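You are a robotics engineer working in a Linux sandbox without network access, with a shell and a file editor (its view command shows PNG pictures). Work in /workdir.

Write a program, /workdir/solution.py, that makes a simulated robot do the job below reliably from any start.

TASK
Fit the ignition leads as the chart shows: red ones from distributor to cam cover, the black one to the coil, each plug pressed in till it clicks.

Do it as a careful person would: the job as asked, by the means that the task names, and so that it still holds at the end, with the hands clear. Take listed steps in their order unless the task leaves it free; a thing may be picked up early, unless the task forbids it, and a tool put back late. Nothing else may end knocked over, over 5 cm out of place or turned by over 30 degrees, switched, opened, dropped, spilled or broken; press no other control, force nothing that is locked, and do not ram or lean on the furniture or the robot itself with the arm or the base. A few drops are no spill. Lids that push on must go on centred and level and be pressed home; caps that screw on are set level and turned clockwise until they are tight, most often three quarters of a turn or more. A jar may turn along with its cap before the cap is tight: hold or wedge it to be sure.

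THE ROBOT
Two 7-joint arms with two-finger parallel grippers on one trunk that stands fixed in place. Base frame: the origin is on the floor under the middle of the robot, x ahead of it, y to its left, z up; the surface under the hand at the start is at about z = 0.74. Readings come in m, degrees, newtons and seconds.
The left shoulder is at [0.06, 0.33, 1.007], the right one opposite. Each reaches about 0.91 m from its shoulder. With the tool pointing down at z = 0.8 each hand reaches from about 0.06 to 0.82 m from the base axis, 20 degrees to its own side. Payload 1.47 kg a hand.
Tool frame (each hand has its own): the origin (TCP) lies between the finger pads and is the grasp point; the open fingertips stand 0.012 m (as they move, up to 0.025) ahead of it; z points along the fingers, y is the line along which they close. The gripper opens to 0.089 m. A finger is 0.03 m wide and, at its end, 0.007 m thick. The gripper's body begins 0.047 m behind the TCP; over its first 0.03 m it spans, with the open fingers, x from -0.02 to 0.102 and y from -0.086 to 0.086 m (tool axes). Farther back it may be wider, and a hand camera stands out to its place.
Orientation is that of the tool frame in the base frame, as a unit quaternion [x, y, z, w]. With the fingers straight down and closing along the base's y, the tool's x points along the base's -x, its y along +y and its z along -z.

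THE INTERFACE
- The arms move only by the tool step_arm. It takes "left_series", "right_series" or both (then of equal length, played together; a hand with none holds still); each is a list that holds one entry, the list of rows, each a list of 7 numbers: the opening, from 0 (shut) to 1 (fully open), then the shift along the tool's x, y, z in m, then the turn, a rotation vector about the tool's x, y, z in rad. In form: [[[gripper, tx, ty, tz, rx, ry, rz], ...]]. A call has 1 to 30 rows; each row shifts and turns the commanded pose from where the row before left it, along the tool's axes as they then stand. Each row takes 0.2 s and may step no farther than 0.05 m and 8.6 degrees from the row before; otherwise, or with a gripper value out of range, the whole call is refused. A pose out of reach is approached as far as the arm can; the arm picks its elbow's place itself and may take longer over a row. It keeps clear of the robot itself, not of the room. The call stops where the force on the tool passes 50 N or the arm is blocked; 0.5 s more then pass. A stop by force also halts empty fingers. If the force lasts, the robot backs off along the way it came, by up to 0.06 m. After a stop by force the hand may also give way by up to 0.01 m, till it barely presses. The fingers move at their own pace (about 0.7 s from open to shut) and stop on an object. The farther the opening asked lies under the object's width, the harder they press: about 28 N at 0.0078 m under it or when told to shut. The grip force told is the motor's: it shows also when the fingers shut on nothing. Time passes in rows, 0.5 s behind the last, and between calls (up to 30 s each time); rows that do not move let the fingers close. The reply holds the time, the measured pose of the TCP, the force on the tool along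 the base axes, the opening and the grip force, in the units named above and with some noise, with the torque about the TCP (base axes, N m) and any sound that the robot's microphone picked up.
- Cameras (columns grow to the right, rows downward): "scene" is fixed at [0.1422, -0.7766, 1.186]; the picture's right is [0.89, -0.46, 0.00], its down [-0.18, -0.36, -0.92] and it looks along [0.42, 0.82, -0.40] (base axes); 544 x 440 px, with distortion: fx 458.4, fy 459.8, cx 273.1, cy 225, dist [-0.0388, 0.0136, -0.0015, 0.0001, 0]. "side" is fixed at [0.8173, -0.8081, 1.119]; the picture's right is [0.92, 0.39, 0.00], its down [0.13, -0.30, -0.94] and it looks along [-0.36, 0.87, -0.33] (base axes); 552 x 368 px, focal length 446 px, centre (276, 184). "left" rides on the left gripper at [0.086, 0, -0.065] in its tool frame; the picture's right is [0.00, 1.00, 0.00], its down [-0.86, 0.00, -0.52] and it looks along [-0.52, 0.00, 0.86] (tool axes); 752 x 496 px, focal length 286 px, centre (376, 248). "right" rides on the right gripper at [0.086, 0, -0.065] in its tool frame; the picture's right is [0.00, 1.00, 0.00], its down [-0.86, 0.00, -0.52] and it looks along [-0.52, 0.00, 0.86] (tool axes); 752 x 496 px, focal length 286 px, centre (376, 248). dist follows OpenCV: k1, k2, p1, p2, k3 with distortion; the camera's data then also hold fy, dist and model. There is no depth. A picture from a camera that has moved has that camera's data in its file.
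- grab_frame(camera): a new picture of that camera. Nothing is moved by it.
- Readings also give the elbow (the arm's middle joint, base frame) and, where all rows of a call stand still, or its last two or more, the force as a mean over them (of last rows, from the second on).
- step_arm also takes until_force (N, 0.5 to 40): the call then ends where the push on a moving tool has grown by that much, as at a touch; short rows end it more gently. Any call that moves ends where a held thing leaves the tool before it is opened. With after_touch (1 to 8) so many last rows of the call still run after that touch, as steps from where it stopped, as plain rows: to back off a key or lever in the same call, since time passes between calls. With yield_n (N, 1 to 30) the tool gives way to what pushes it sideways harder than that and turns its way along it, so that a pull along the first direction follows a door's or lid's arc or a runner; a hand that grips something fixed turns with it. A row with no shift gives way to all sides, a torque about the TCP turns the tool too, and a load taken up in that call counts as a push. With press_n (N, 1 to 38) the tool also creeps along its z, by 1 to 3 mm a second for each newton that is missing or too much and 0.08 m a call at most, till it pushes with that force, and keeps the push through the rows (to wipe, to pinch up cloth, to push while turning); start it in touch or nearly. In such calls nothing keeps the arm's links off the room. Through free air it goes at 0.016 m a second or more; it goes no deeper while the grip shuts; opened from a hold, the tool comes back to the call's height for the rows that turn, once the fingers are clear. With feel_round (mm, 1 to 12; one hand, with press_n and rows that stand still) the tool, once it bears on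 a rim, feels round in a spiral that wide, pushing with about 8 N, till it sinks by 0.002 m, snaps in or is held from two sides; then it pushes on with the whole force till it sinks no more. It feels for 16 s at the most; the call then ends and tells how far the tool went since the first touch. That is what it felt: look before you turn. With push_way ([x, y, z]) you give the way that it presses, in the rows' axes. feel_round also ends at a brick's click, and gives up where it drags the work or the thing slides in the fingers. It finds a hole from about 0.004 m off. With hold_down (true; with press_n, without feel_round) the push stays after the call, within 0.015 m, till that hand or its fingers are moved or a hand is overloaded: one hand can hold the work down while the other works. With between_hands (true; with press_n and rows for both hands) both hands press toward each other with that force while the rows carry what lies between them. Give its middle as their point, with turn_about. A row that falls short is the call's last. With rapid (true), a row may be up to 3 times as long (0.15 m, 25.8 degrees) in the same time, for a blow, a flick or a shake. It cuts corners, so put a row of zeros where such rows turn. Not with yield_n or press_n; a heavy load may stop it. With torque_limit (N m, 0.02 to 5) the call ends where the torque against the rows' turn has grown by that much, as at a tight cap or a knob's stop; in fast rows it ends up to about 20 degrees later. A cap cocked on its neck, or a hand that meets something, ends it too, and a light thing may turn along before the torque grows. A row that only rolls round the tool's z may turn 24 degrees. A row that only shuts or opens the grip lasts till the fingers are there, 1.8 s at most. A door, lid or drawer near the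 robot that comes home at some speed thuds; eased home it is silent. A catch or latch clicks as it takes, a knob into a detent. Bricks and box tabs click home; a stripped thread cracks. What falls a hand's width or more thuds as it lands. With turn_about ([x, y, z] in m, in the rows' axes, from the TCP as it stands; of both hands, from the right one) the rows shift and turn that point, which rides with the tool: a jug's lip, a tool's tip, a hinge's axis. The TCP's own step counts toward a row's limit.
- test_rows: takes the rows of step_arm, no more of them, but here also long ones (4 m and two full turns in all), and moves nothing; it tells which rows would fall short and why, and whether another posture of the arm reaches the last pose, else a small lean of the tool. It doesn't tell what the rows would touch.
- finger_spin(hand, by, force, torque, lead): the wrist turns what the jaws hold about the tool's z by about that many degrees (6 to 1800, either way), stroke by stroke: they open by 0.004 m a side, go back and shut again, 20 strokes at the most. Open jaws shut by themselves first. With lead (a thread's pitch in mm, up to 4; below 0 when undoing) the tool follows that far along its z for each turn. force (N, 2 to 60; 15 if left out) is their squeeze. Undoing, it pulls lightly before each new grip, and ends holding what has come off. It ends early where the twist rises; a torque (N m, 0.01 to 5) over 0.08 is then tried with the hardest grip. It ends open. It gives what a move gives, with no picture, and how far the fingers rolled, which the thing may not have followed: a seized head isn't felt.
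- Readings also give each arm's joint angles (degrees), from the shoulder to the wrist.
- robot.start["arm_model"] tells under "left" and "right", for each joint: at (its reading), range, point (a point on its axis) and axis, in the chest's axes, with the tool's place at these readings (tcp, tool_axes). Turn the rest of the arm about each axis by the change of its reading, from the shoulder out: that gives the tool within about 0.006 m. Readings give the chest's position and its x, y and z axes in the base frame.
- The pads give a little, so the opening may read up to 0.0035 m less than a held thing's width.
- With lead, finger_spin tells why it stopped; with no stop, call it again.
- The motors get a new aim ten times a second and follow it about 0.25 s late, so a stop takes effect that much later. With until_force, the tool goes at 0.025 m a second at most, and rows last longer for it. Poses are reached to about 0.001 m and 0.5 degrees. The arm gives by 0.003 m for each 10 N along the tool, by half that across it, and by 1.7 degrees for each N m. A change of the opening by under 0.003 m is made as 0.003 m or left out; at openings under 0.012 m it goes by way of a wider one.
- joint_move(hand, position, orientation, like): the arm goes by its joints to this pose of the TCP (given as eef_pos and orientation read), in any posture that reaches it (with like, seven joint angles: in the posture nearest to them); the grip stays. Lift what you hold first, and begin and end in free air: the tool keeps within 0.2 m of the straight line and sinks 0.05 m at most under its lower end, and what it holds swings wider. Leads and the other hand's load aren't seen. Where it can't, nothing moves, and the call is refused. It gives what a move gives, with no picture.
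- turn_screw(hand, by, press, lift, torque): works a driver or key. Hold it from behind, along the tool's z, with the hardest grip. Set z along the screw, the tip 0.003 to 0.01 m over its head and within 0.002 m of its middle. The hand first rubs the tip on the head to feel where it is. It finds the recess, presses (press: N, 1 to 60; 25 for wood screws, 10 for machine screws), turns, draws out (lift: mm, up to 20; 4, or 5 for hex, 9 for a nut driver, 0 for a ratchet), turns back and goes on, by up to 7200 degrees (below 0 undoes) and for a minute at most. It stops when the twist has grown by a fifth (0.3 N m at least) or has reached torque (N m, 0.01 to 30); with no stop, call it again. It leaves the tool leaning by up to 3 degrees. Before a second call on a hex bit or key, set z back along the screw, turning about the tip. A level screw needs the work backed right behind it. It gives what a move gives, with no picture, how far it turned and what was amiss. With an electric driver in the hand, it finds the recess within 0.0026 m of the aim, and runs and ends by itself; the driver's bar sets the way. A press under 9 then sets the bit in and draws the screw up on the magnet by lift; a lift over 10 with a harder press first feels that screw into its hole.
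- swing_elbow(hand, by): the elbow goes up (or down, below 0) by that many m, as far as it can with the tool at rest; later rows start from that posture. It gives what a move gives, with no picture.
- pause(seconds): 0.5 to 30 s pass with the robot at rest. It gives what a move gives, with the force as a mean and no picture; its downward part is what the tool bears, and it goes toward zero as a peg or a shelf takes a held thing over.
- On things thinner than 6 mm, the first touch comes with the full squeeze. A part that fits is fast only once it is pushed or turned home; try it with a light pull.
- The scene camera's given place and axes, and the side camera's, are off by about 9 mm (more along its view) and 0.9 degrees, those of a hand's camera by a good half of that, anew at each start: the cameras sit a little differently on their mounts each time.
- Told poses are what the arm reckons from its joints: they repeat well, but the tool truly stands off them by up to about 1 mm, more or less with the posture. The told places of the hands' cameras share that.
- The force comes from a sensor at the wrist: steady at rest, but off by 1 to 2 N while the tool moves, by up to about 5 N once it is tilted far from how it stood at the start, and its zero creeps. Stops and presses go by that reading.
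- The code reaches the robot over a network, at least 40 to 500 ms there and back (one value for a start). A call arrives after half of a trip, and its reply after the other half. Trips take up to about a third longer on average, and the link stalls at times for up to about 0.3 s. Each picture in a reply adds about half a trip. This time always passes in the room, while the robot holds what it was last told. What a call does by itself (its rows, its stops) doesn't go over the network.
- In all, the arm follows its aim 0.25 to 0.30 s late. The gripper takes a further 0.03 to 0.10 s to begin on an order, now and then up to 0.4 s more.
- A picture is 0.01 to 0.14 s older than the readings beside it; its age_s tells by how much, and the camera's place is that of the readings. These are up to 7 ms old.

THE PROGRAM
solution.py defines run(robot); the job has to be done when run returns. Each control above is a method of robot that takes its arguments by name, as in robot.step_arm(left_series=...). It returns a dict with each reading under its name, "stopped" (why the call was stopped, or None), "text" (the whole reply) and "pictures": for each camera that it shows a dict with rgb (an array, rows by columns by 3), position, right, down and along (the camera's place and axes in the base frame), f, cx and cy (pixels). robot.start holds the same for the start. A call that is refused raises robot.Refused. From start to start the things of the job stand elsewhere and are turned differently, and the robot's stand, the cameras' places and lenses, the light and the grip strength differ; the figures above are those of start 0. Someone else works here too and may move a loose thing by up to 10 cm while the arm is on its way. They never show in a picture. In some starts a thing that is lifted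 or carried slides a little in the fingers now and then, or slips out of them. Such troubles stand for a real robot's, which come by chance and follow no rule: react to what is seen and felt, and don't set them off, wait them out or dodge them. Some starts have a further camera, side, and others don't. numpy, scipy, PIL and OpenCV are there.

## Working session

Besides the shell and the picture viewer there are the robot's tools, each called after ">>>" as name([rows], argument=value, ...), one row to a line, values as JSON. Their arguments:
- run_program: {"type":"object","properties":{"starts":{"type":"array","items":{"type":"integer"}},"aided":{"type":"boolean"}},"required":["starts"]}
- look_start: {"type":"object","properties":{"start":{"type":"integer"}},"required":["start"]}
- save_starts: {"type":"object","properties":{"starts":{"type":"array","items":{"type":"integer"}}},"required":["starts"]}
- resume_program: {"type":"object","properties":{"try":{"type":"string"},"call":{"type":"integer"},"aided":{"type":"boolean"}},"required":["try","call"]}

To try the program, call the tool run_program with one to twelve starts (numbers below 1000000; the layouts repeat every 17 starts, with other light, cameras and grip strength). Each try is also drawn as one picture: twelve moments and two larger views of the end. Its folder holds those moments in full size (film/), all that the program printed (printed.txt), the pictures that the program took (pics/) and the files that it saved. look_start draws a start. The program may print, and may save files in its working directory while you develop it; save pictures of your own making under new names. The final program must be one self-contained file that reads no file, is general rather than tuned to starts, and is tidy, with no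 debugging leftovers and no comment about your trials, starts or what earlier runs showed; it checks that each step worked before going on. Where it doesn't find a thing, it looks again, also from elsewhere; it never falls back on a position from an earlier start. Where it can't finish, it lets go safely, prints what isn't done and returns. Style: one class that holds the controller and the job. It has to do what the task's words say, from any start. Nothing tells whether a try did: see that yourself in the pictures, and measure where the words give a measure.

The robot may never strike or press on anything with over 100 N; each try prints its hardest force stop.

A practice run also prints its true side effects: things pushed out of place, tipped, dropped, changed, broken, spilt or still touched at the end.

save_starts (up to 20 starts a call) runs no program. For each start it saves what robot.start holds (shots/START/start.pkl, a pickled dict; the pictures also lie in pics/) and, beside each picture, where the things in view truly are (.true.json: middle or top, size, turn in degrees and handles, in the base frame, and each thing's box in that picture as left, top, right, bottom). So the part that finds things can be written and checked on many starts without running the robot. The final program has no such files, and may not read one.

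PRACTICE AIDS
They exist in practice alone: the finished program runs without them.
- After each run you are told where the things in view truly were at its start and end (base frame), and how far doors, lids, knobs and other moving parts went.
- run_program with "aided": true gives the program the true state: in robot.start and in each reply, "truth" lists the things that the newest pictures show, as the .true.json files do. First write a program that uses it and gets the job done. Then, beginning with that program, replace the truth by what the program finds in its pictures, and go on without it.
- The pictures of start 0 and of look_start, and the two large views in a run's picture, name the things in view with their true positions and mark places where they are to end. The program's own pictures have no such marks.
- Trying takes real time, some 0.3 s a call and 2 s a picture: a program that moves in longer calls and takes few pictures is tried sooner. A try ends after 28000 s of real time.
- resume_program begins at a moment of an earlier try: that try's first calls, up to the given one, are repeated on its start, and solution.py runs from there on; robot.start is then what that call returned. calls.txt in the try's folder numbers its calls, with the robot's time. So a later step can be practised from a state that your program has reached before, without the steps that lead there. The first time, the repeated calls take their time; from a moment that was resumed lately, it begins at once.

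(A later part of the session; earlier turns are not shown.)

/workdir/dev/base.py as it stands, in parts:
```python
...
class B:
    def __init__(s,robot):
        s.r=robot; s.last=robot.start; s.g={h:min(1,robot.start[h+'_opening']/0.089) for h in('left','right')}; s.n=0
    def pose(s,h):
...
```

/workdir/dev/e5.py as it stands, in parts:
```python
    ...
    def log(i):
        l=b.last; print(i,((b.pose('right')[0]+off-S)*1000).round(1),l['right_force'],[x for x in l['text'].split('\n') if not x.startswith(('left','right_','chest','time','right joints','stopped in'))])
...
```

View /workdir/v/s1.png

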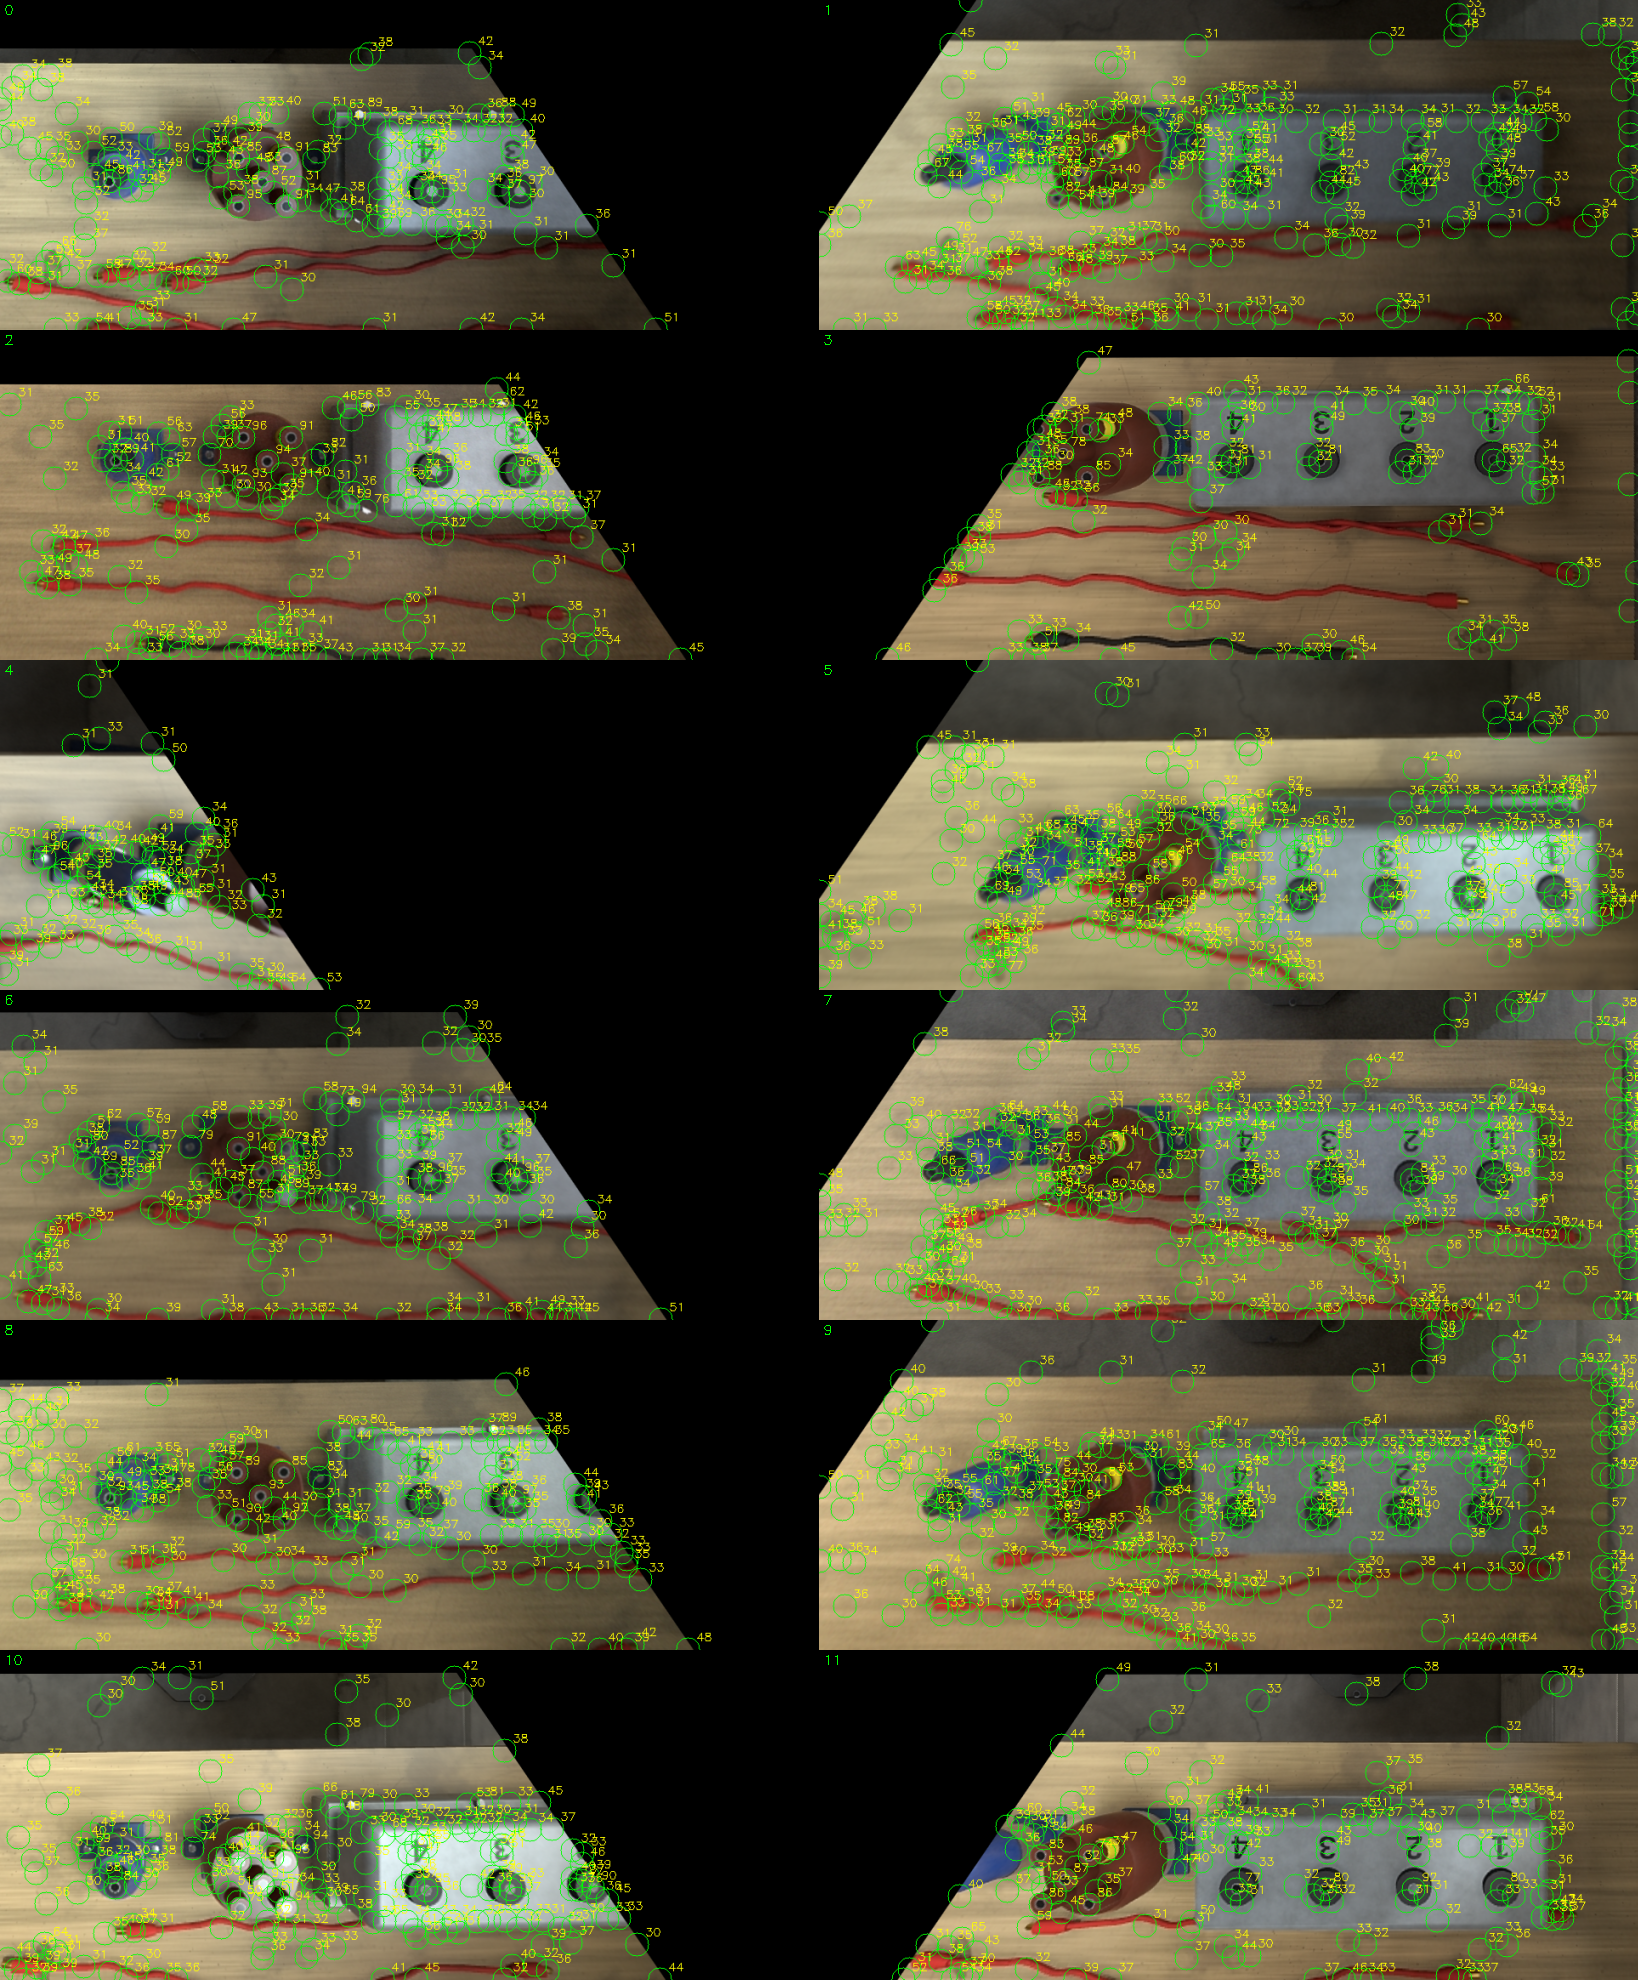

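```bash
cd /workdir; mkdir -p src; cat > src/00_head.py <<'E'
"""Fit five ignition leads with two arms.

Words used throughout:
  plug   shoulder (centre of the boot's front face), axis (toward the pin) and colour
  slant  angle between the fingers and the perpendicular to the plug's axis
  row    the line of cam cover, distributor and coil; the lane is the strip of bench behind it
"""
import itertools
from types import SimpleNamespace as Record

import cv2
import numpy as np
from scipy import ndimage
from scipy.optimize import least_squares
from scipy.spatial.transform import Rotation

UP = np.array([0.0, 0.0, 1.0])
SIDE = {"left": 1, "right": -1}
OTHER = {"left": "right", "right": "left"}

# Gripper and hand camera, in the tool frame.
FULL_OPENING = 0.089
FINGER_TIP = 0.0245
FINGER_HALF_WIDTH = 0.015
CAMERA_PLACE = np.array([0.086, 0.0, -0.065])
CAMERA_AXES = Rotation.from_matrix([[0, -0.857, -0.515], [1, 0, 0], [0, -0.515, 0.857]]).as_matrix()

# Sizes of the parts.
BENCH = 0.74
SOCKET_HEIGHT = 0.10
TOWER_CIRCLE = 0.031
COVER_PITCH = 0.08
PIN_LENGTH, PIN_RADIUS = 0.014, 0.0035
BOOT_LENGTH, BOOT_RADIUS, BOOT_STRAIGHT, BOOT_END_RADIUS = 0.036, 0.008, 0.024, 0.0052
CORD_RADIUS = 0.0035

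# The chart: seen from above, the towers follow the yellow band clockwise in this order.
FIRING_ORDER = (1, 3, 4, 2)


def unit(v):
    v = np.asarray(v, float)
    return v / np.linalg.norm(v, axis=-1, keepdims=True)


def turn(vector):
    """Rotation matrix of a rotation vector."""
    return cv2.Rodrigues(np.asarray(vector, float))[0]


def turn_vector(matrix):
    return cv2.Rodrigues(np.ascontiguousarray(matrix))[0].ravel()


def heading(degrees):
    """Level unit vector at that angle from the base's x."""
    angle = np.radians(degrees)
    return np.stack([np.cos(angle), np.sin(angle), np.zeros_like(angle)], -1)


def box_distance(points, centre, half):
    over = np.abs(points - centre) - half
    return np.linalg.norm(np.maximum(over, 0), axis=-1) + np.minimum(over.max(-1), 0)


def post_distance(points, top, radius):
    """Distance to an upright cylinder that stands on the bench."""
    over = np.stack([np.linalg.norm(points[..., :2] - top[:2], axis=-1) - radius, points[..., 2] - top[2]], -1)
    return np.linalg.norm(np.maximum(over, 0), axis=-1) + np.minimum(over.max(-1), 0)


def plane_grid(x_range, y_range, z, step):
    x, y = np.meshgrid(np.arange(*x_range, step), np.arange(*y_range, step), indexing="ij")
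    return np.stack([x, y, np.full_like(x, z)], -1)


def project(view, points):
    local = (np.asarray(points) - view.place) @ view.axes
    return view.centre + view.f * local[..., :2] / np.maximum(local[..., 2:], 1e-3)


def sample(view, image, points, outside=0.0):
    """Values of an image of that view where the points in space appear."""
    pixels = project(view, points).astype(np.float32)
    flat = pixels.reshape(-1, 2)
    flat = np.vstack([flat, np.zeros((-len(flat) % 1024, 2), np.float32)]).reshape(-1, 1024, 2)
    values = cv2.remap(image, flat, None, cv2.INTER_LINEAR, borderValue=(outside,) * 4)
    values = values.reshape(-1, *image.shape[2:])[:pixels.size // 2]
    return values.reshape(pixels.shape[:-1] + image.shape[2:])


def look_pose(eye, target, fingers_side):
    """Tool pose that puts its camera at eye, facing target, with the fingers to that side of the picture."""
    along = unit(np.subtract(target, eye))
    down = unit(fingers_side - along * np.dot(along, fingers_side))
    axes = np.column_stack([np.cross(down, along), down, along]) @ CAMERA_AXES.T
    return eye - axes @ CAMERA_PLACE, axes


def grip_axes(axis, back, slant):
    """Tool axes for a plug along axis, with the hand on its back side and the camera toward the pin."""
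    back = unit(back - axis * np.dot(axis, back))
    sin, cos = np.sin(np.radians(slant)), np.cos(np.radians(slant))
    x, z = axis * cos + back * sin, axis * sin - back * cos
    return np.column_stack([x, np.cross(z, x), z])


class LeadFitter:
    def __init__(self, robot):
        self.robot = robot
        self.state = robot.start
        self.arms = {hand: self.arm_model(hand) for hand in SIDE}
        self.opening = {hand: min(self.state[hand + "_opening"], FULL_OPENING) for hand in SIDE}
        self.aim = {hand: self.pose(hand) for hand in SIDE}
        self.camera_error = {hand: np.zeros(6) for hand in SIDE}
        self.sockets = {}
        self.sockets_by = {}
        self.chart = None
        self.fitted = {}
        self.clicks = 0

E
cat > src/10_kin.py <<'E'
    # ------------------------------------------------------------------ arm model and clearance

    def arm_model(self, hand):
        model = self.state["arm_model"][hand]
        axes, origin = np.array(self.state["chest axes"]).T, np.array(self.state["chest position"])
        return Record(at=np.radians(model["at"]), limits=np.radians(model["range"]),
                      points=np.array(model["point"]) @ axes.T + origin,
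                      axes=unit(np.array(model["axis"]) @ axes.T), tcp=axes @ model["tcp"] + origin,
                      tool=Rotation.from_matrix(axes @ np.array(model["tool_axes"]).T).as_matrix())

    def forward(self, hand, joints):
        """Tool place and axes, and each joint's point and axis."""
        arm = self.arms[hand]
        rotation, shift = np.eye(3), np.zeros(3)
        points, axes = np.empty((7, 3)), np.empty((7, 3))
        for i in range(7):
            points[i], axes[i] = rotation @ arm.points[i] + shift, rotation @ arm.axes[i]
            rotation = rotation @ turn(arm.axes[i] * (joints[i] - arm.at[i]))
            shift = points[i] - rotation @ arm.points[i]
        return rotation @ arm.tcp + shift, rotation @ arm.tool, points, axes

    def inverse(self, hand, place, axes, joints):
        """Joint angles near the given ones that reach the pose with the elbow up and not stretched, or None."""
        low, high = (self.arms[hand].limits + np.radians([10, -10])).T
        low[3] = np.radians(38)
        joints = np.clip(joints, low, high)
        for _ in range(40):
            at, tool, points, turns = self.forward(hand, joints)
            error = np.r_[place - at, 0.25 * turn_vector(axes @ tool.T)]
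            if np.linalg.norm(error) < 5e-4:
                return joints
            jacobian = np.vstack([np.cross(turns, at - points).T, 0.25 * turns.T])
            jacobian[:, 2] *= 0.3
            step = jacobian.T @ np.linalg.solve(jacobian @ jacobian.T + 1e-4 * np.eye(6), error)
            step[2] *= 0.3
            joints = np.clip(joints + step * min(1.0, 0.5 / np.abs(step).max()), low, high)
        return None

    def posture(self, hand, place, axes):
        """The upright posture in which all of the job is done, for that pose, or None."""
        shoulder = self.arms[hand].points[0]
        wrist = place - 0.25 * axes[:, 2] - shoulder
        if np.linalg.norm(wrist) > 0.73:
            return None
        joints = np.radians([0.0, 15, 0, 100, 0, 95, 0])
        joints[0] = np.arctan2(wrist[1], wrist[0]) * np.sign(self.arms[hand].axes[0][2])
        _, tool, _, turns = self.forward(hand, joints)
        swing = turn(np.cross(tool[:, 2], axes[:, 2])) @ tool[:, 0]
        joints[6] = np.arctan2(np.cross(swing, axes[:, 0]) @ axes[:, 2], swing @ axes[:, 0])
        joints[6] *= np.sign(turns[6] @ tool[:, 2])
        joints = self.inverse(hand, place, axes, joints)
        if joints is None or abs(joints[2]) > np.radians(45) or abs(joints[4]) > np.radians(110):
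            return None
        return joints

    @staticmethod
    def hand_shape(opening):
        """Spheres (x, y, z, radius) in the tool frame that stand for the gripper; the first 8 are the fingertips."""
        inner, tip = opening / 2, FINGER_TIP - 1.6 * opening ** 2 + 0.0004
        knuckle = 0.046 + 0.37 * opening
        half = [(x, inner + y, tip, 0.0) for x in (-FINGER_HALF_WIDTH, FINGER_HALF_WIDTH) for y in (0.0, 0.006)]
        half += [(x, inner + 0.007, z, 0.0) for x in (-FINGER_HALF_WIDTH, FINGER_HALF_WIDTH) for z in (0.01, -0.012)]
        half += [(0, inner + 0.005, 0.006, 0.009), (0, inner + 0.008, -0.018, 0.01),
                 (0, (inner + 0.008 + knuckle) / 2, -0.031, 0.009), (0, knuckle, -0.044, 0.009),
                 (0, 0.032, -0.068, 0.025), (0, 0.025, -0.105, 0.032), (0, 0.012, -0.145, 0.039)]
        spheres = [(x, sign * y, z, r) for x, y, z, r in half for sign in (-1, 1)]
        spheres += [(0, 0, -0.068, 0.025), (0, 0, -0.19, 0.042), (0, 0, -0.245, 0.048), (-0.046, 0, -0.095, 0.017),
                    (-0.046, 0, -0.113, 0.017), (0.097, 0, -0.084, 0.022), (0.062, 0, -0.11, 0.01)]
        return np.array(spheres)

    def room_distance(self, points):
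        """Distance from points to the fixtures, the chart and the wall beside the cam cover."""
        if not self.sockets:
            return np.full(len(points), 1.0)
        first, last = self.sockets["S1"], self.sockets["S4"]
        along = unit(first - last)
        local = (points - (first + last) / 2) @ np.column_stack([np.cross(along, UP), along, UP])
        wall = max(first[1] + 0.205, 0.47)
        parts = [box_distance(local, (-0.008, 0, -0.058), (0.057, 0.167, 0.05)),
                 box_distance(local, (-0.008, 0, -0.086), (0.067, 0.177, 0.014)),
                 post_distance(points, self.sockets["C"] - 0.018 * UP, 0.046),
                 post_distance(points, self.sockets["coil"] - 0.018 * UP, 0.026),
                 post_distance(points, self.sockets["coil"] - 0.092 * UP, 0.036),
                 wall - points[:, 1], box_distance(points, (0.3, wall, 1.01), (1.0, 0.05, 0.025))]
        for name, top in self.sockets.items():
            parts.append(post_distance(points, top, 0.016 if name[0] == "S" else 0.0095))
            if name in self.fitted:
                parts.append(post_distance(points, top + BOOT_LENGTH * UP, BOOT_RADIUS))
        if self.chart is not None:
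            parts.append(self.chart_distance(points))
        return np.min(parts, axis=0)

    def chart_distance(self, points):
        """The chart leans back from the front edge of its foot."""
        chart = self.chart
        offset = points - chart.middle
        ahead = offset @ chart.facing + 0.25 * np.maximum(offset[:, 2] - 0.06, 0)
        over = np.stack([ahead, np.abs(offset @ np.cross(UP, chart.facing)) - chart.half_width, offset[:, 2] - 0.33], -1)
        return np.linalg.norm(np.maximum(over, 0), axis=-1) + np.minimum(over.max(-1), 0)

    def hand_clearance(self, place, axes, opening):
        """Least gap between the gripper and the room; the fingers may touch the bench."""
        shape = self.hand_shape(opening)
        points = place + shape[:, :3] @ axes.T
        gaps = self.room_distance(points) - shape[:, 3]
        body = shape[:, 2] < -0.02
        return min(gaps.min(), (points[body, 2] - shape[body, 3]).min() - BENCH)

    def arm_clearance(self, hand, joints):
        points = self.forward(hand, joints)[2]
        elbow, wrist = points[3], points[4]
        spots = np.array([elbow + (wrist - elbow) * k for k in (0, 0.33, 0.66, 1)])
        gaps = np.minimum(self.room_distance(spots), spots[:, 2] - BENCH)
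        return (gaps - (0.08, 0.06, 0.06, 0.06)).min()

    def usable(self, hand, place, axes, opening, gap):
        """The posture for a pose that is in reach and that far clear of the room, or None."""
        if self.hand_clearance(place, axes, opening) < gap:
            return None
        joints = self.posture(hand, place, axes)
        return joints if joints is not None and self.arm_clearance(hand, joints) > 0 else None

E
cat > src/20_move.py <<'E'
    # ------------------------------------------------------------------ motion

    def pose(self, hand):
        return (np.array(self.state[hand + "_eef_pos"]),
                Rotation.from_quat(self.state[hand + "_orientation"]).as_matrix())

    def joints(self, hand):
        return np.radians(self.state[hand + "_joint angles"])

    def force(self, hand):
        return np.array(self.state[hand + "_force"])

    def take_reply(self, reply):
        self.state = reply
        heard = " ".join(line for line in reply["text"].split("\n") if line.startswith("heard"))
        self.clicks += "snap" in heard or "click" in heard

    @staticmethod
    def between(start, end, step, angle):
        """Poses along the straight way from start to end, at most step m and angle degrees apart."""
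        swing = turn_vector(start[1].T @ end[1])
        count = max(np.linalg.norm(end[0] - start[0]) / step, np.degrees(np.linalg.norm(swing)) / angle, 1)
        shares = np.linspace(0, 1, int(np.ceil(count)) + 1)[1:]
        return [(start[0] + (end[0] - start[0]) * k, start[1] @ turn(swing * k)) for k in shares]

    def follow(self, hand, poses, step=0.035, angle=7.0, **options):
        """Run the tool through the poses; False if the robot stopped it on the way."""
        rows, last = [], self.aim[hand]
        for pose in poses:
            for place, axes in self.between(last, pose, step, angle):
                shift, swing = last[1].T @ (place - last[0]), turn_vector(last[1].T @ axes)
                rows.append([self.opening[hand] / FULL_OPENING, *shift.tolist(), *swing.tolist()])
                last = place, axes
        for first in range(0, len(rows), 30):
            self.take_reply(self.robot.step_arm(**{hand + "_series": [rows[first:first + 30]]}, **options))
            if self.state["stopped"] or "out of reach" in self.state["text"]:
                self.aim[hand] = self.pose(hand)
                return False
        self.aim[hand] = last
        return True

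    def shift(self, hand, by, **options):
        place, axes = self.aim[hand]
        return self.follow(hand, [(place + by, axes)], **options)

    def settle(self, hand, place, axes, tolerance=0.0005):
        """Go to a pose and trim what is left between the aim and the reading."""
        self.follow(hand, [(place, axes)], step=0.02)
        for _ in range(3):
            at, tool = self.pose(hand)
            if np.linalg.norm(at - place) < tolerance:
                break
            self.follow(hand, [(self.aim[hand][0] + place - at, axes @ tool.T @ self.aim[hand][1])])
            if np.linalg.norm(self.aim[hand][0] - place) > 0.003:
                break

    def set_opening(self, hand, width):
        self.opening[hand] = width
        self.follow(hand, [self.aim[hand]])
        return self.state[hand + "_opening"]

    def swing_to(self, hand, place, axes, joints):
        """Joint move, which also puts the elbow back into its upright posture."""
        self.take_reply(self.robot.joint_move(hand=hand, position=place.tolist(), like=np.degrees(joints).tolist(),
                                              orientation=Rotation.from_matrix(axes).as_quat().tolist()))
        self.aim[hand] = self.pose(hand) if self.state["stopped"] else (place, axes)
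        return not self.state["stopped"]

    def route_clearance(self, hand, poses):
        """Least gap to the room along a route, or -1 where the arm can't follow it."""
        last, joints, least = self.aim[hand], self.joints(hand), 1.0
        for pose in poses:
            for place, axes in self.between(last, pose, 0.03, 10):
                joints = self.inverse(hand, place, axes, joints)
                if joints is None:
                    return -1.0
                gap = self.hand_clearance(place, axes, self.opening[hand])
                least = min(least, gap, self.arm_clearance(hand, joints) + 0.02)
            last = pose
        return least

E
cat > src/30_sockets.py <<'E'
    # ------------------------------------------------------------------ pictures, sockets and camera calibration

    def picture(self, hand):
        picture = self.robot.grab_frame(camera=hand)["pictures"][hand]
        return self.make_view(hand, picture, self.state[hand + "_opening"])

    def make_view(self, hand, picture, opening):
        told_axes = Rotation.from_matrix(np.column_stack([picture[k] for k in ("right", "down", "along")])).as_matrix()
        view = Record(hand=hand, rgb=picture["rgb"].astype(np.float32), f=picture["f"], opening=opening,
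                      centre=np.array([picture["cx"], picture["cy"]]) - 0.5, told=(np.array(picture["position"]), told_axes))
        return self.correct_view(view, self.camera_error[hand])

    @staticmethod
    def correct_view(view, error):
        place, axes = view.told
        view.place, view.axes = place + axes @ error[:3], axes @ turn(error[3:])
        return view

    @staticmethod
    def roundness(image, step):
        """Share of the contrast round each pixel of a top view that rings of a socket's size explain."""
        reach = int(0.0082 / step)
        y, x = np.mgrid[-reach:reach + 1, -reach:reach + 1] * step
        radius = np.hypot(x, y)
        inside = radius <= 0.0082
        knots = (0, 0.0032, 0.004, 0.0048, 0.0056, 0.0064)
        shapes = [np.ones_like(x), x, y] + [np.interp(radius, knots, ring) for ring in np.eye(6)[1:]]
        image = image.astype(float)
        parts = []
        for column in np.linalg.qr(np.array([shape[inside] for shape in shapes]).T)[0].T:
            kernel = np.zeros_like(x)
            kernel[inside] = column
            parts.append((cv2.filter2D(image, -1, kernel) ** 2).sum(-1))
        total = cv2.filter2D((image ** 2).sum(-1), -1, inside.astype(float)) - sum(parts[:3])
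        return sum(parts[3:]) / (total + 20.0 * inside.sum())

    def round_marks(self, view, grid, step, least):
        """Places (n, 3) and scores of the socket-like marks on a level grid."""
        score = self.roundness(sample(view, view.rgb, grid), step)
        peaks = (score == ndimage.maximum_filter(score, int(0.008 / step) | 1)) & (score > least)
        peaks[[0, -1], :] = peaks[:, [0, -1]] = False
        places = []
        for i, j in np.argwhere(peaks):
            lines = score[i - 1:i + 2, j], score[i, j - 1:j + 2]
            fine = [(c - a) / (2 * max(2 * b - a - c, 1e-9)) for a, b, c in lines]
            places.append(grid[i, j] + step * np.r_[fine, 0])
        return np.array(places).reshape(-1, 3), score[peaks]

    def find_sockets(self, views):
        """Rough places of all ten sockets from the patterns that they form, or None."""
        grid = plane_grid((0.18, 0.66), (-0.45, 0.5), BENCH + SOCKET_HEIGHT, 0.001)
        marks = [(view, *self.round_marks(view, grid, 0.001, 0.6)) for view in views]
        best = {"towers": (3.2, None), "cover": (3.0, None), "coil": (0.7, None)}

        def consider(kind, score, found):
            if score > best[kind][0]:
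                best[kind] = score, found

        def match(places, scores, wanted, slack):
            gaps = np.linalg.norm(places[:, None] - wanted, axis=-1)
            hit, near = gaps.min(0) < slack, gaps.argmin(0)
            return (scores[near] * hit).sum(), np.where(hit[:, None], places[near], wanted)

        for view, places, scores in marks:
            for i, j in itertools.permutations(range(len(places)), 2):
                way = places[j] - places[i]
                length = np.linalg.norm(way)
                if abs(length - TOWER_CIRCLE) < 0.003:
                    ring = [np.zeros(3)] + [turn(-UP * k * np.pi / 2) @ way for k in range(4)]
                    consider("towers", *match(places, scores, places[i] + ring, 0.003))
                if abs(length - 3 * COVER_PITCH) < 0.014:
                    score, line = match(places, scores, places[i] + np.outer(range(4), way / 3), 0.003)
                    if all(self.has_dark_collar(view, place) for place in line):
                        consider("cover", score, line)
        towers, cover = best["towers"][1], best["cover"][1]
        if towers is None or cover is None:
            return None
        for view, places, scores in marks:
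            for place, score in zip(places, scores):
                if np.linalg.norm(place - towers[0]) > 0.08 and self.stands_on_blue(view, place):
                    consider("coil", score, place)
        if best["coil"][1] is None:
            return None
        if np.linalg.norm(cover[0] - towers[0]) < np.linalg.norm(cover[3] - towers[0]):
            cover = cover[::-1]
        found = {"C": towers[0], "coil": best["coil"][1]}
        found.update({f"S{k + 1}": place for k, place in enumerate(cover)})
        found.update({f"T{number}": place for number, place in zip(FIRING_ORDER, towers[1:])})
        return found

    @staticmethod
    def has_dark_collar(view, place):
        ring = heading(np.arange(0, 360, 20))
        collar, around = (np.median(sample(view, view.rgb, place + ring * r).mean(-1)) for r in (0.011, 0.026))
        return collar < 0.85 * around

    @staticmethod
    def stands_on_blue(view, place):
        """Whether a mark is the tip of the coil: grey itself, with the blue can under it."""
        ring = heading(np.arange(0, 360, 15))
        can = sample(view, view.rgb, place - 0.03 * UP + ring * 0.019) + 4
        tip = sample(view, view.rgb, place + ring * 0.007) + 4
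        blue = np.log(can[:, 2] / can[:, 0])
        return np.percentile(blue, 35) > 0.2 and np.median(np.log(tip[:, 2] / tip[:, 0])) < np.median(blue) - 0.15

    def sight_sockets(self, view, sockets, slack):
        """Pixels of those sockets that show clearly within slack of where they are expected."""
        seen = {}
        for name, place in sockets.items():
            way = view.place - place
            if np.linalg.norm(way) > 0.42 or unit(way)[2] < 0.45:
                continue
            reach = slack + 0.009
            grid = plane_grid(place[0] + np.array([-reach, reach]), place[1] + np.array([-reach, reach]), place[2], 0.0004)
            places, scores = self.round_marks(view, grid, 0.0004, 0.7)
            scores = scores * (np.linalg.norm(places - place, axis=1) < slack)
            if scores.any():
                pixel = project(view, places[scores.argmax()])
                if (pixel > 12).all() and (pixel < np.array(view.rgb.shape[1::-1]) - 12).all():
                    seen[name] = pixel
        return seen

    def calibrate(self, hand, views):
        """Fit the hand camera's mounting error and the sockets' places, as that arm reckons them, to its views."""
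        names, sockets = list(self.sockets), dict(self.sockets)
        error, misses = np.zeros(6), np.zeros(0)
        for slack in (0.014, 0.004):
            sights = [self.sight_sockets(self.correct_view(view, error), sockets, slack) for view in views]
            rough = np.array([self.sockets[name] for name in names])

            def residuals(x):
                places, wobble = dict(zip(names, x[6:36].reshape(-1, 3))), x[36:].reshape(-1, 6)
                parts = [x[:3] / 0.005, x[3:6] / 0.01, (x[6:36].reshape(-1, 3) - rough).ravel() / 0.02,
                         (x[8:36:3] - BENCH - SOCKET_HEIGHT) / 0.001, (x[8:36:3] - x[8:36:3].mean()) / 0.0002,
                         wobble[:, :3].ravel() / 0.0004, wobble[:, 3:].ravel() / 0.001]
                for view, seen, extra in zip(views, sights, wobble):
                    self.correct_view(view, x[:6] + extra)
                    parts += [(project(view, places[name]) - pixel) / 0.3 for name, pixel in seen.items()]
                return np.concatenate(parts)

            start = np.r_[error, np.ravel([sockets[name] for name in names]), np.zeros(6 * len(views))]
            fit = least_squares(residuals, start, loss="soft_l1", f_scale=3, x_scale=0.001)
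            error, sockets = fit.x[:6], dict(zip(names, fit.x[6:36].reshape(-1, 3)))
            misses = fit.fun[len(fit.fun) - 2 * sum(map(len, sights)):] * 0.3
        for view in views:
            self.correct_view(view, error)
        self.camera_error[hand], self.sockets_by[hand] = error, sockets
        return {name: sum(name in seen for seen in sights) for name in names}, misses

    def banded_tower(self, views):
        """Name of the tower whose side shows the most yellow, or None."""
        yellow = {}
        for number in FIRING_ORDER:
            top, shares = self.sockets[f"T{number}"], []
            for view in views:
                way = view.place - top
                if np.linalg.norm(way) < 0.4 and unit(way)[2] < 0.9:
                    ring = heading(np.degrees(np.arctan2(way[1], way[0])) + np.arange(-50, 51, 10)) * 0.0097
                    wall = sample(view, view.rgb, top + ring[:, None] - np.outer(np.arange(0.002, 0.018, 0.001), UP)) + 6
                    shares.append(np.mean((wall[..., 1] > 1.7 * wall[..., 2]) & (wall[..., 1] > 0.65 * wall[..., 0])))
            yellow[f"T{number}"] = np.mean(shares) if shares else 0.0
        first, second = sorted(yellow, key=yellow.get, reverse=True)[:2]
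        return first if yellow[first] > 0.05 + 2 * yellow[second] else None

E
cat > dev/t3.py <<'E'
import glob,pickle,time,json
exec(''.join(open(f).read() for f in sorted(glob.glob('src/[0-3]*.py'))))
np.set_printoptions(precision=4,suppress=True,linewidth=200)
ROWS={}
for s in range(17):
    st=pickle.load(open(f'shots/{s}/start.pkl','rb')); F=LeadFitter(Record(start=st)); t=time.time()
    V=[F.make_view(h,st['pictures'][h],.089) for h in SIDE]
    S=F.find_sockets(V)
    if S is None: print(s,None); continue
    F.sockets=S; b=F.banded_tower(V); ROWS[s]=S
    print(s,S['C'],(S['coil']-S['C'])[:2],(S['S1']-S['C'])[:2],(S['S4']-S['C'])[:2],b,b and (S[b]-S['C'])[:2],round(time.time()-t,1))
pickle.dump(ROWS,open('dev/rows.pkl','wb'))
E
python3 dev/t3.py
```

```text
0 [ 0.4216 -0.1027  0.84  ] [-0.0005 -0.1445] [-0.0006  0.3943] [0.0004 0.1547] None None 0.8
1 None
2 [ 0.4682 -0.0511  0.84  ] [ 0.0125 -0.1318] [0.0035 0.3948] [0.0063 0.1551] None None 0.8
3 [ 0.4215 -0.1029  0.84  ] [ 0.0011 -0.1422] [0.0073 0.3901] [0.0075 0.1531] T3 [-0.0225  0.0219] 0.8
4 [ 0.4159 -0.1047  0.84  ] [ 0.0018 -0.1419] [0.0163 0.3839] [0.0174 0.15  ] None None 0.8
5 [ 0.4712 -0.1019  0.84  ] [ 0.0026 -0.1398] [0.004 0.395] [0.0039 0.145 ] T1 [-0.0221  0.0215] 0.7
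6 [ 0.476  -0.1075  0.84  ] [ 0.0019 -0.1376] [0.0027 0.3934] [-0.0011  0.1544] T3 [-0.0215  0.0212] 0.8
7 [ 0.4186 -0.0993  0.84  ] [ 0.0005 -0.1424] [0.0064 0.4052] [0.0075 0.1581] None None 0.8
8 [ 0.316  -0.1029  0.84  ] [-0.0007 -0.1428] [0.016  0.3858] [0.0161 0.1547] T3 [-0.022   0.0225] 0.8
9 [ 0.4729 -0.0499  0.84  ] [ 0.0004 -0.1369] [0.0063 0.3844] [0.0071 0.1512] T2 [-0.0215  0.0215] 0.8
10 [ 0.3228 -0.011   0.84  ] [-0.0005 -0.1378] [-0.0034  0.4025] [-0.0009  0.1563] T3 [-0.0216  0.0216] 0.8
11 [ 0.4224 -0.1039  0.84  ] [ 0.0034 -0.1451] [0.0099 0.3964] [0.0088 0.1554] T1 [-0.0219  0.0218] 0.7
12 [ 0.4207 -0.1018  0.84  ] [-0.0007 -0.1448] [0.0052 0.3909] [0.007  0.1511] T3 [-0.0227  0.0228] 0.7
13 [ 0.3667 -0.0683  0.84  ] [-0.0036 -0.1306] [0.0032 0.4039] [0.0063 0.159 ] None None 0.7
14 [ 0.3139 -0.1013  0.84  ] [ 0.0079 -0.1395] [0.0081 0.3959] [0.008  0.1545] T1 [-0.0219  0.0215] 0.8
15 [ 0.4123 -0.0554  0.84  ] [-0.0021 -0.1393] [0.0133 0.3933] [0.0099 0.1539] T3 [-0.0214  0.0221] 0.7
16 [ 0.4698 -0.1054  0.84  ] [-0.0005 -0.1402] [0.0006 0.3894] [0.0003 0.1567] T3 [-0.0219  0.022 ] 0.8
```

```bash
cd /workdir; ls -la . src dev runs; wc -l src/*; cat src/00_head.py
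```

```text
.:
total 52
drwxr-xr-x  9 agent agent 4096 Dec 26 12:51 .
drwxr-xr-x 22 root  root  4096 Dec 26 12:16 ..
-rw-r--r--  1 agent agent  261 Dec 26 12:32 crop.py
drwxr-xr-x  2 agent agent 4096 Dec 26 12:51 dev
-rw-r--r--  1 agent agent  834 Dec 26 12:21 mont.py
drwxr-xr-x  2 agent agent 4096 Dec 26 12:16 pics
drwxr-xr-x 10 agent agent 4096 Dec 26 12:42 runs
drwxr-xr-x 19 agent agent 4096 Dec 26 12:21 shots
-rw-r--r--  1 agent agent 4509 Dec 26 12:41 solution.py
drwxr-xr-x  2 agent agent 4096 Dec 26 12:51 src
drwxr-xr-x  3 agent agent 4096 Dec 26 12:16 start0
drwxr-xr-x  2 agent agent 4096 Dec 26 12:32 v

dev:
total 68
drwxr-xr-x 2 agent agent 4096 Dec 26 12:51 .
drwxr-xr-x 9 agent agent 4096 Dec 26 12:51 ..
-rw-r--r-- 1 agent agent 3245 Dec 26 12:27 base.py
-rw-r--r-- 1 agent agent 1176 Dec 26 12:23 e1.py
-rw-r--r-- 1 agent agent  896 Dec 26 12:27 e2.py
-rw-r--r-- 1 agent agent  950 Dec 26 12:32 e3.py
-rw-r--r-- 1 agent agent 1279 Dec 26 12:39 e4.py
-rw-r--r-- 1 agent agent 1264 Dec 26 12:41 e5.py
-rw-r--r-- 1 agent agent 1700 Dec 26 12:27 kin.py
-rw-r--r-- 1 agent agent  834 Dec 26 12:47 mont.py
-rw-r--r-- 1 agent agent 9569 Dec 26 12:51 rows.pkl
-rw-r--r-- 1 agent agent  703 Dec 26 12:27 t1.py
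-rw-r--r-- 1 agent agent 1851 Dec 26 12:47 t2.py
-rw-r--r-- 1 agent agent  645 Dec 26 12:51 t3.py
-rw-r--r-- 1 agent agent 2649 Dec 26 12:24 tri.py

runs:
total 40
drwxr-xr-x 10 agent agent 4096 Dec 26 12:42 .
drwxr-xr-x  9 agent agent 4096 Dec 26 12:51 ..
drwxr-xr-x  4 agent agent 4096 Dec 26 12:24 002_start0
drwxr-xr-x  4 agent agent 4096 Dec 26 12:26 003_start0
drwxr-xr-x  4 agent agent 4096 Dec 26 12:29 004_start0
drwxr-xr-x  4 agent agent 4096 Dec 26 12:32 005_start0
drwxr-xr-x  4 agent agent 4096 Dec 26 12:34 006_start0
drwxr-xr-x  4 agent agent 4096 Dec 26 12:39 007_start0
drwxr-xr-x  4 agent agent 4096 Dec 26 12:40 008_start0
drwxr-xr-x  4 agent agent 4096 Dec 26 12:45 009_start0

src:
total 40
drwxr-xr-x 2 agent agent 4096 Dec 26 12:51 .
drwxr-xr-x 9 agent agent 4096 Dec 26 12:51 ..
-rw-r--r-- 1 agent agent 4427 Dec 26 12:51 00_head.py
-rw-r--r-- 1 agent agent 7086 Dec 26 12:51 10_kin.py
-rw-r--r-- 1 agent agent 3951 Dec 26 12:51 20_move.py
-rw-r--r-- 1 agent agent 9231 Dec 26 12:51 30_sockets.py
  121 src/00_head.py
  122 src/10_kin.py
   81 src/20_move.py
  164 src/30_sockets.py
  488 total
"""Fit five ignition leads with two arms.

Words used throughout:
  plug   shoulder (centre of the boot's front face), axis (toward the pin) and colour
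  slant  angle between the fingers and the perpendicular to the plug's axis
  row    the line of cam cover, distributor and coil; the lane is the strip of bench behind it
"""
import itertools
from types import SimpleNamespace as Record

import cv2
import numpy as np
from scipy import ndimage
from scipy.optimize import least_squares
from scipy.spatial.transform import Rotation

UP = np.array([0.0, 0.0, 1.0])
SIDE = {"left": 1, "right": -1}
OTHER = {"left": "right", "right": "left"}

# Gripper and hand camera, in the tool frame.
FULL_OPENING = 0.089
FINGER_TIP = 0.0245
FINGER_HALF_WIDTH = 0.015
CAMERA_PLACE = np.array([0.086, 0.0, -0.065])
CAMERA_AXES = Rotation.from_matrix([[0, -0.857, -0.515], [1, 0, 0], [0, -0.515, 0.857]]).as_matrix()

# Sizes of the parts.
BENCH = 0.74
SOCKET_HEIGHT = 0.10
TOWER_CIRCLE = 0.031
COVER_PITCH = 0.08
PIN_LENGTH, PIN_RADIUS = 0.014, 0.0035
BOOT_LENGTH, BOOT_RADIUS, BOOT_STRAIGHT, BOOT_END_RADIUS = 0.036, 0.008, 0.024, 0.0052
CORD_RADIUS = 0.0035

# The chart: seen from above, the towers follow the yellow band clockwise in this order.
FIRING_ORDER = (1, 3, 4, 2)


def unit(v):
    v = np.asarray(v, float)
    return v / np.linalg.norm(v, axis=-1, keepdims=True)


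def turn(vector):
    """Rotation matrix of a rotation vector."""
    return cv2.Rodrigues(np.asarray(vector, float))[0]


def turn_vector(matrix):
    return cv2.Rodrigues(np.ascontiguousarray(matrix))[0].ravel()


def heading(degrees):
    """Level unit vector at that angle from the base's x."""
    angle = np.radians(degrees)
    return np.stack([np.cos(angle), np.sin(angle), np.zeros_like(angle)], -1)


def box_distance(points, centre, half):
    over = np.abs(points - centre) - half
    return np.linalg.norm(np.maximum(over, 0), axis=-1) + np.minimum(over.max(-1), 0)


def post_distance(points, top, radius):
    """Distance to an upright cylinder that stands on the bench."""
    over = np.stack([np.linalg.norm(points[..., :2] - top[:2], axis=-1) - radius, points[..., 2] - top[2]], -1)
    return np.linalg.norm(np.maximum(over, 0), axis=-1) + np.minimum(over.max(-1), 0)


def plane_grid(x_range, y_range, z, step):
    x, y = np.meshgrid(np.arange(*x_range, step), np.arange(*y_range, step), indexing="ij")
    return np.stack([x, y, np.full_like(x, z)], -1)


def project(view, points):
    local = (np.asarray(points) - view.place) @ view.axes
    return view.centre + view.f * local[..., :2] / np.maximum(local[..., 2:], 1e-3)


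def sample(view, image, points, outside=0.0):
    """Values of an image of that view where the points in space appear."""
    pixels = project(view, points).astype(np.float32)
    flat = pixels.reshape(-1, 2)
    flat = np.vstack([flat, np.zeros((-len(flat) % 1024, 2), np.float32)]).reshape(-1, 1024, 2)
    values = cv2.remap(image, flat, None, cv2.INTER_LINEAR, borderValue=(outside,) * 4)
    values = values.reshape(-1, *image.shape[2:])[:pixels.size // 2]
    return values.reshape(pixels.shape[:-1] + image.shape[2:])


def look_pose(eye, target, fingers_side):
    """Tool pose that puts its camera at eye, facing target, with the fingers to that side of the picture."""
    along = unit(np.subtract(target, eye))
    down = unit(fingers_side - along * np.dot(along, fingers_side))
    axes = np.column_stack([np.cross(down, along), down, along]) @ CAMERA_AXES.T
    return eye - axes @ CAMERA_PLACE, axes


def grip_axes(axis, back, slant):
    """Tool axes for a plug along axis, with the hand on its back side and the camera toward the pin."""
    back = unit(back - axis * np.dot(axis, back))
    sin, cos = np.sin(np.radians(slant)), np.cos(np.radians(slant))
    x, z = axis * cos + back * sin, axis * sin - back * cos
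    return np.column_stack([x, np.cross(z, x), z])


class LeadFitter:
    def __init__(self, robot):
        self.robot = robot
        self.state = robot.start
        self.arms = {hand: self.arm_model(hand) for hand in SIDE}
        self.opening = {hand: min(self.state[hand + "_opening"], FULL_OPENING) for hand in SIDE}
        self.aim = {hand: self.pose(hand) for hand in SIDE}
        self.camera_error = {hand: np.zeros(6) for hand in SIDE}
        self.sockets = {}
        self.sockets_by = {}
        self.chart = None
        self.fitted = {}
        self.clicks = 0
```

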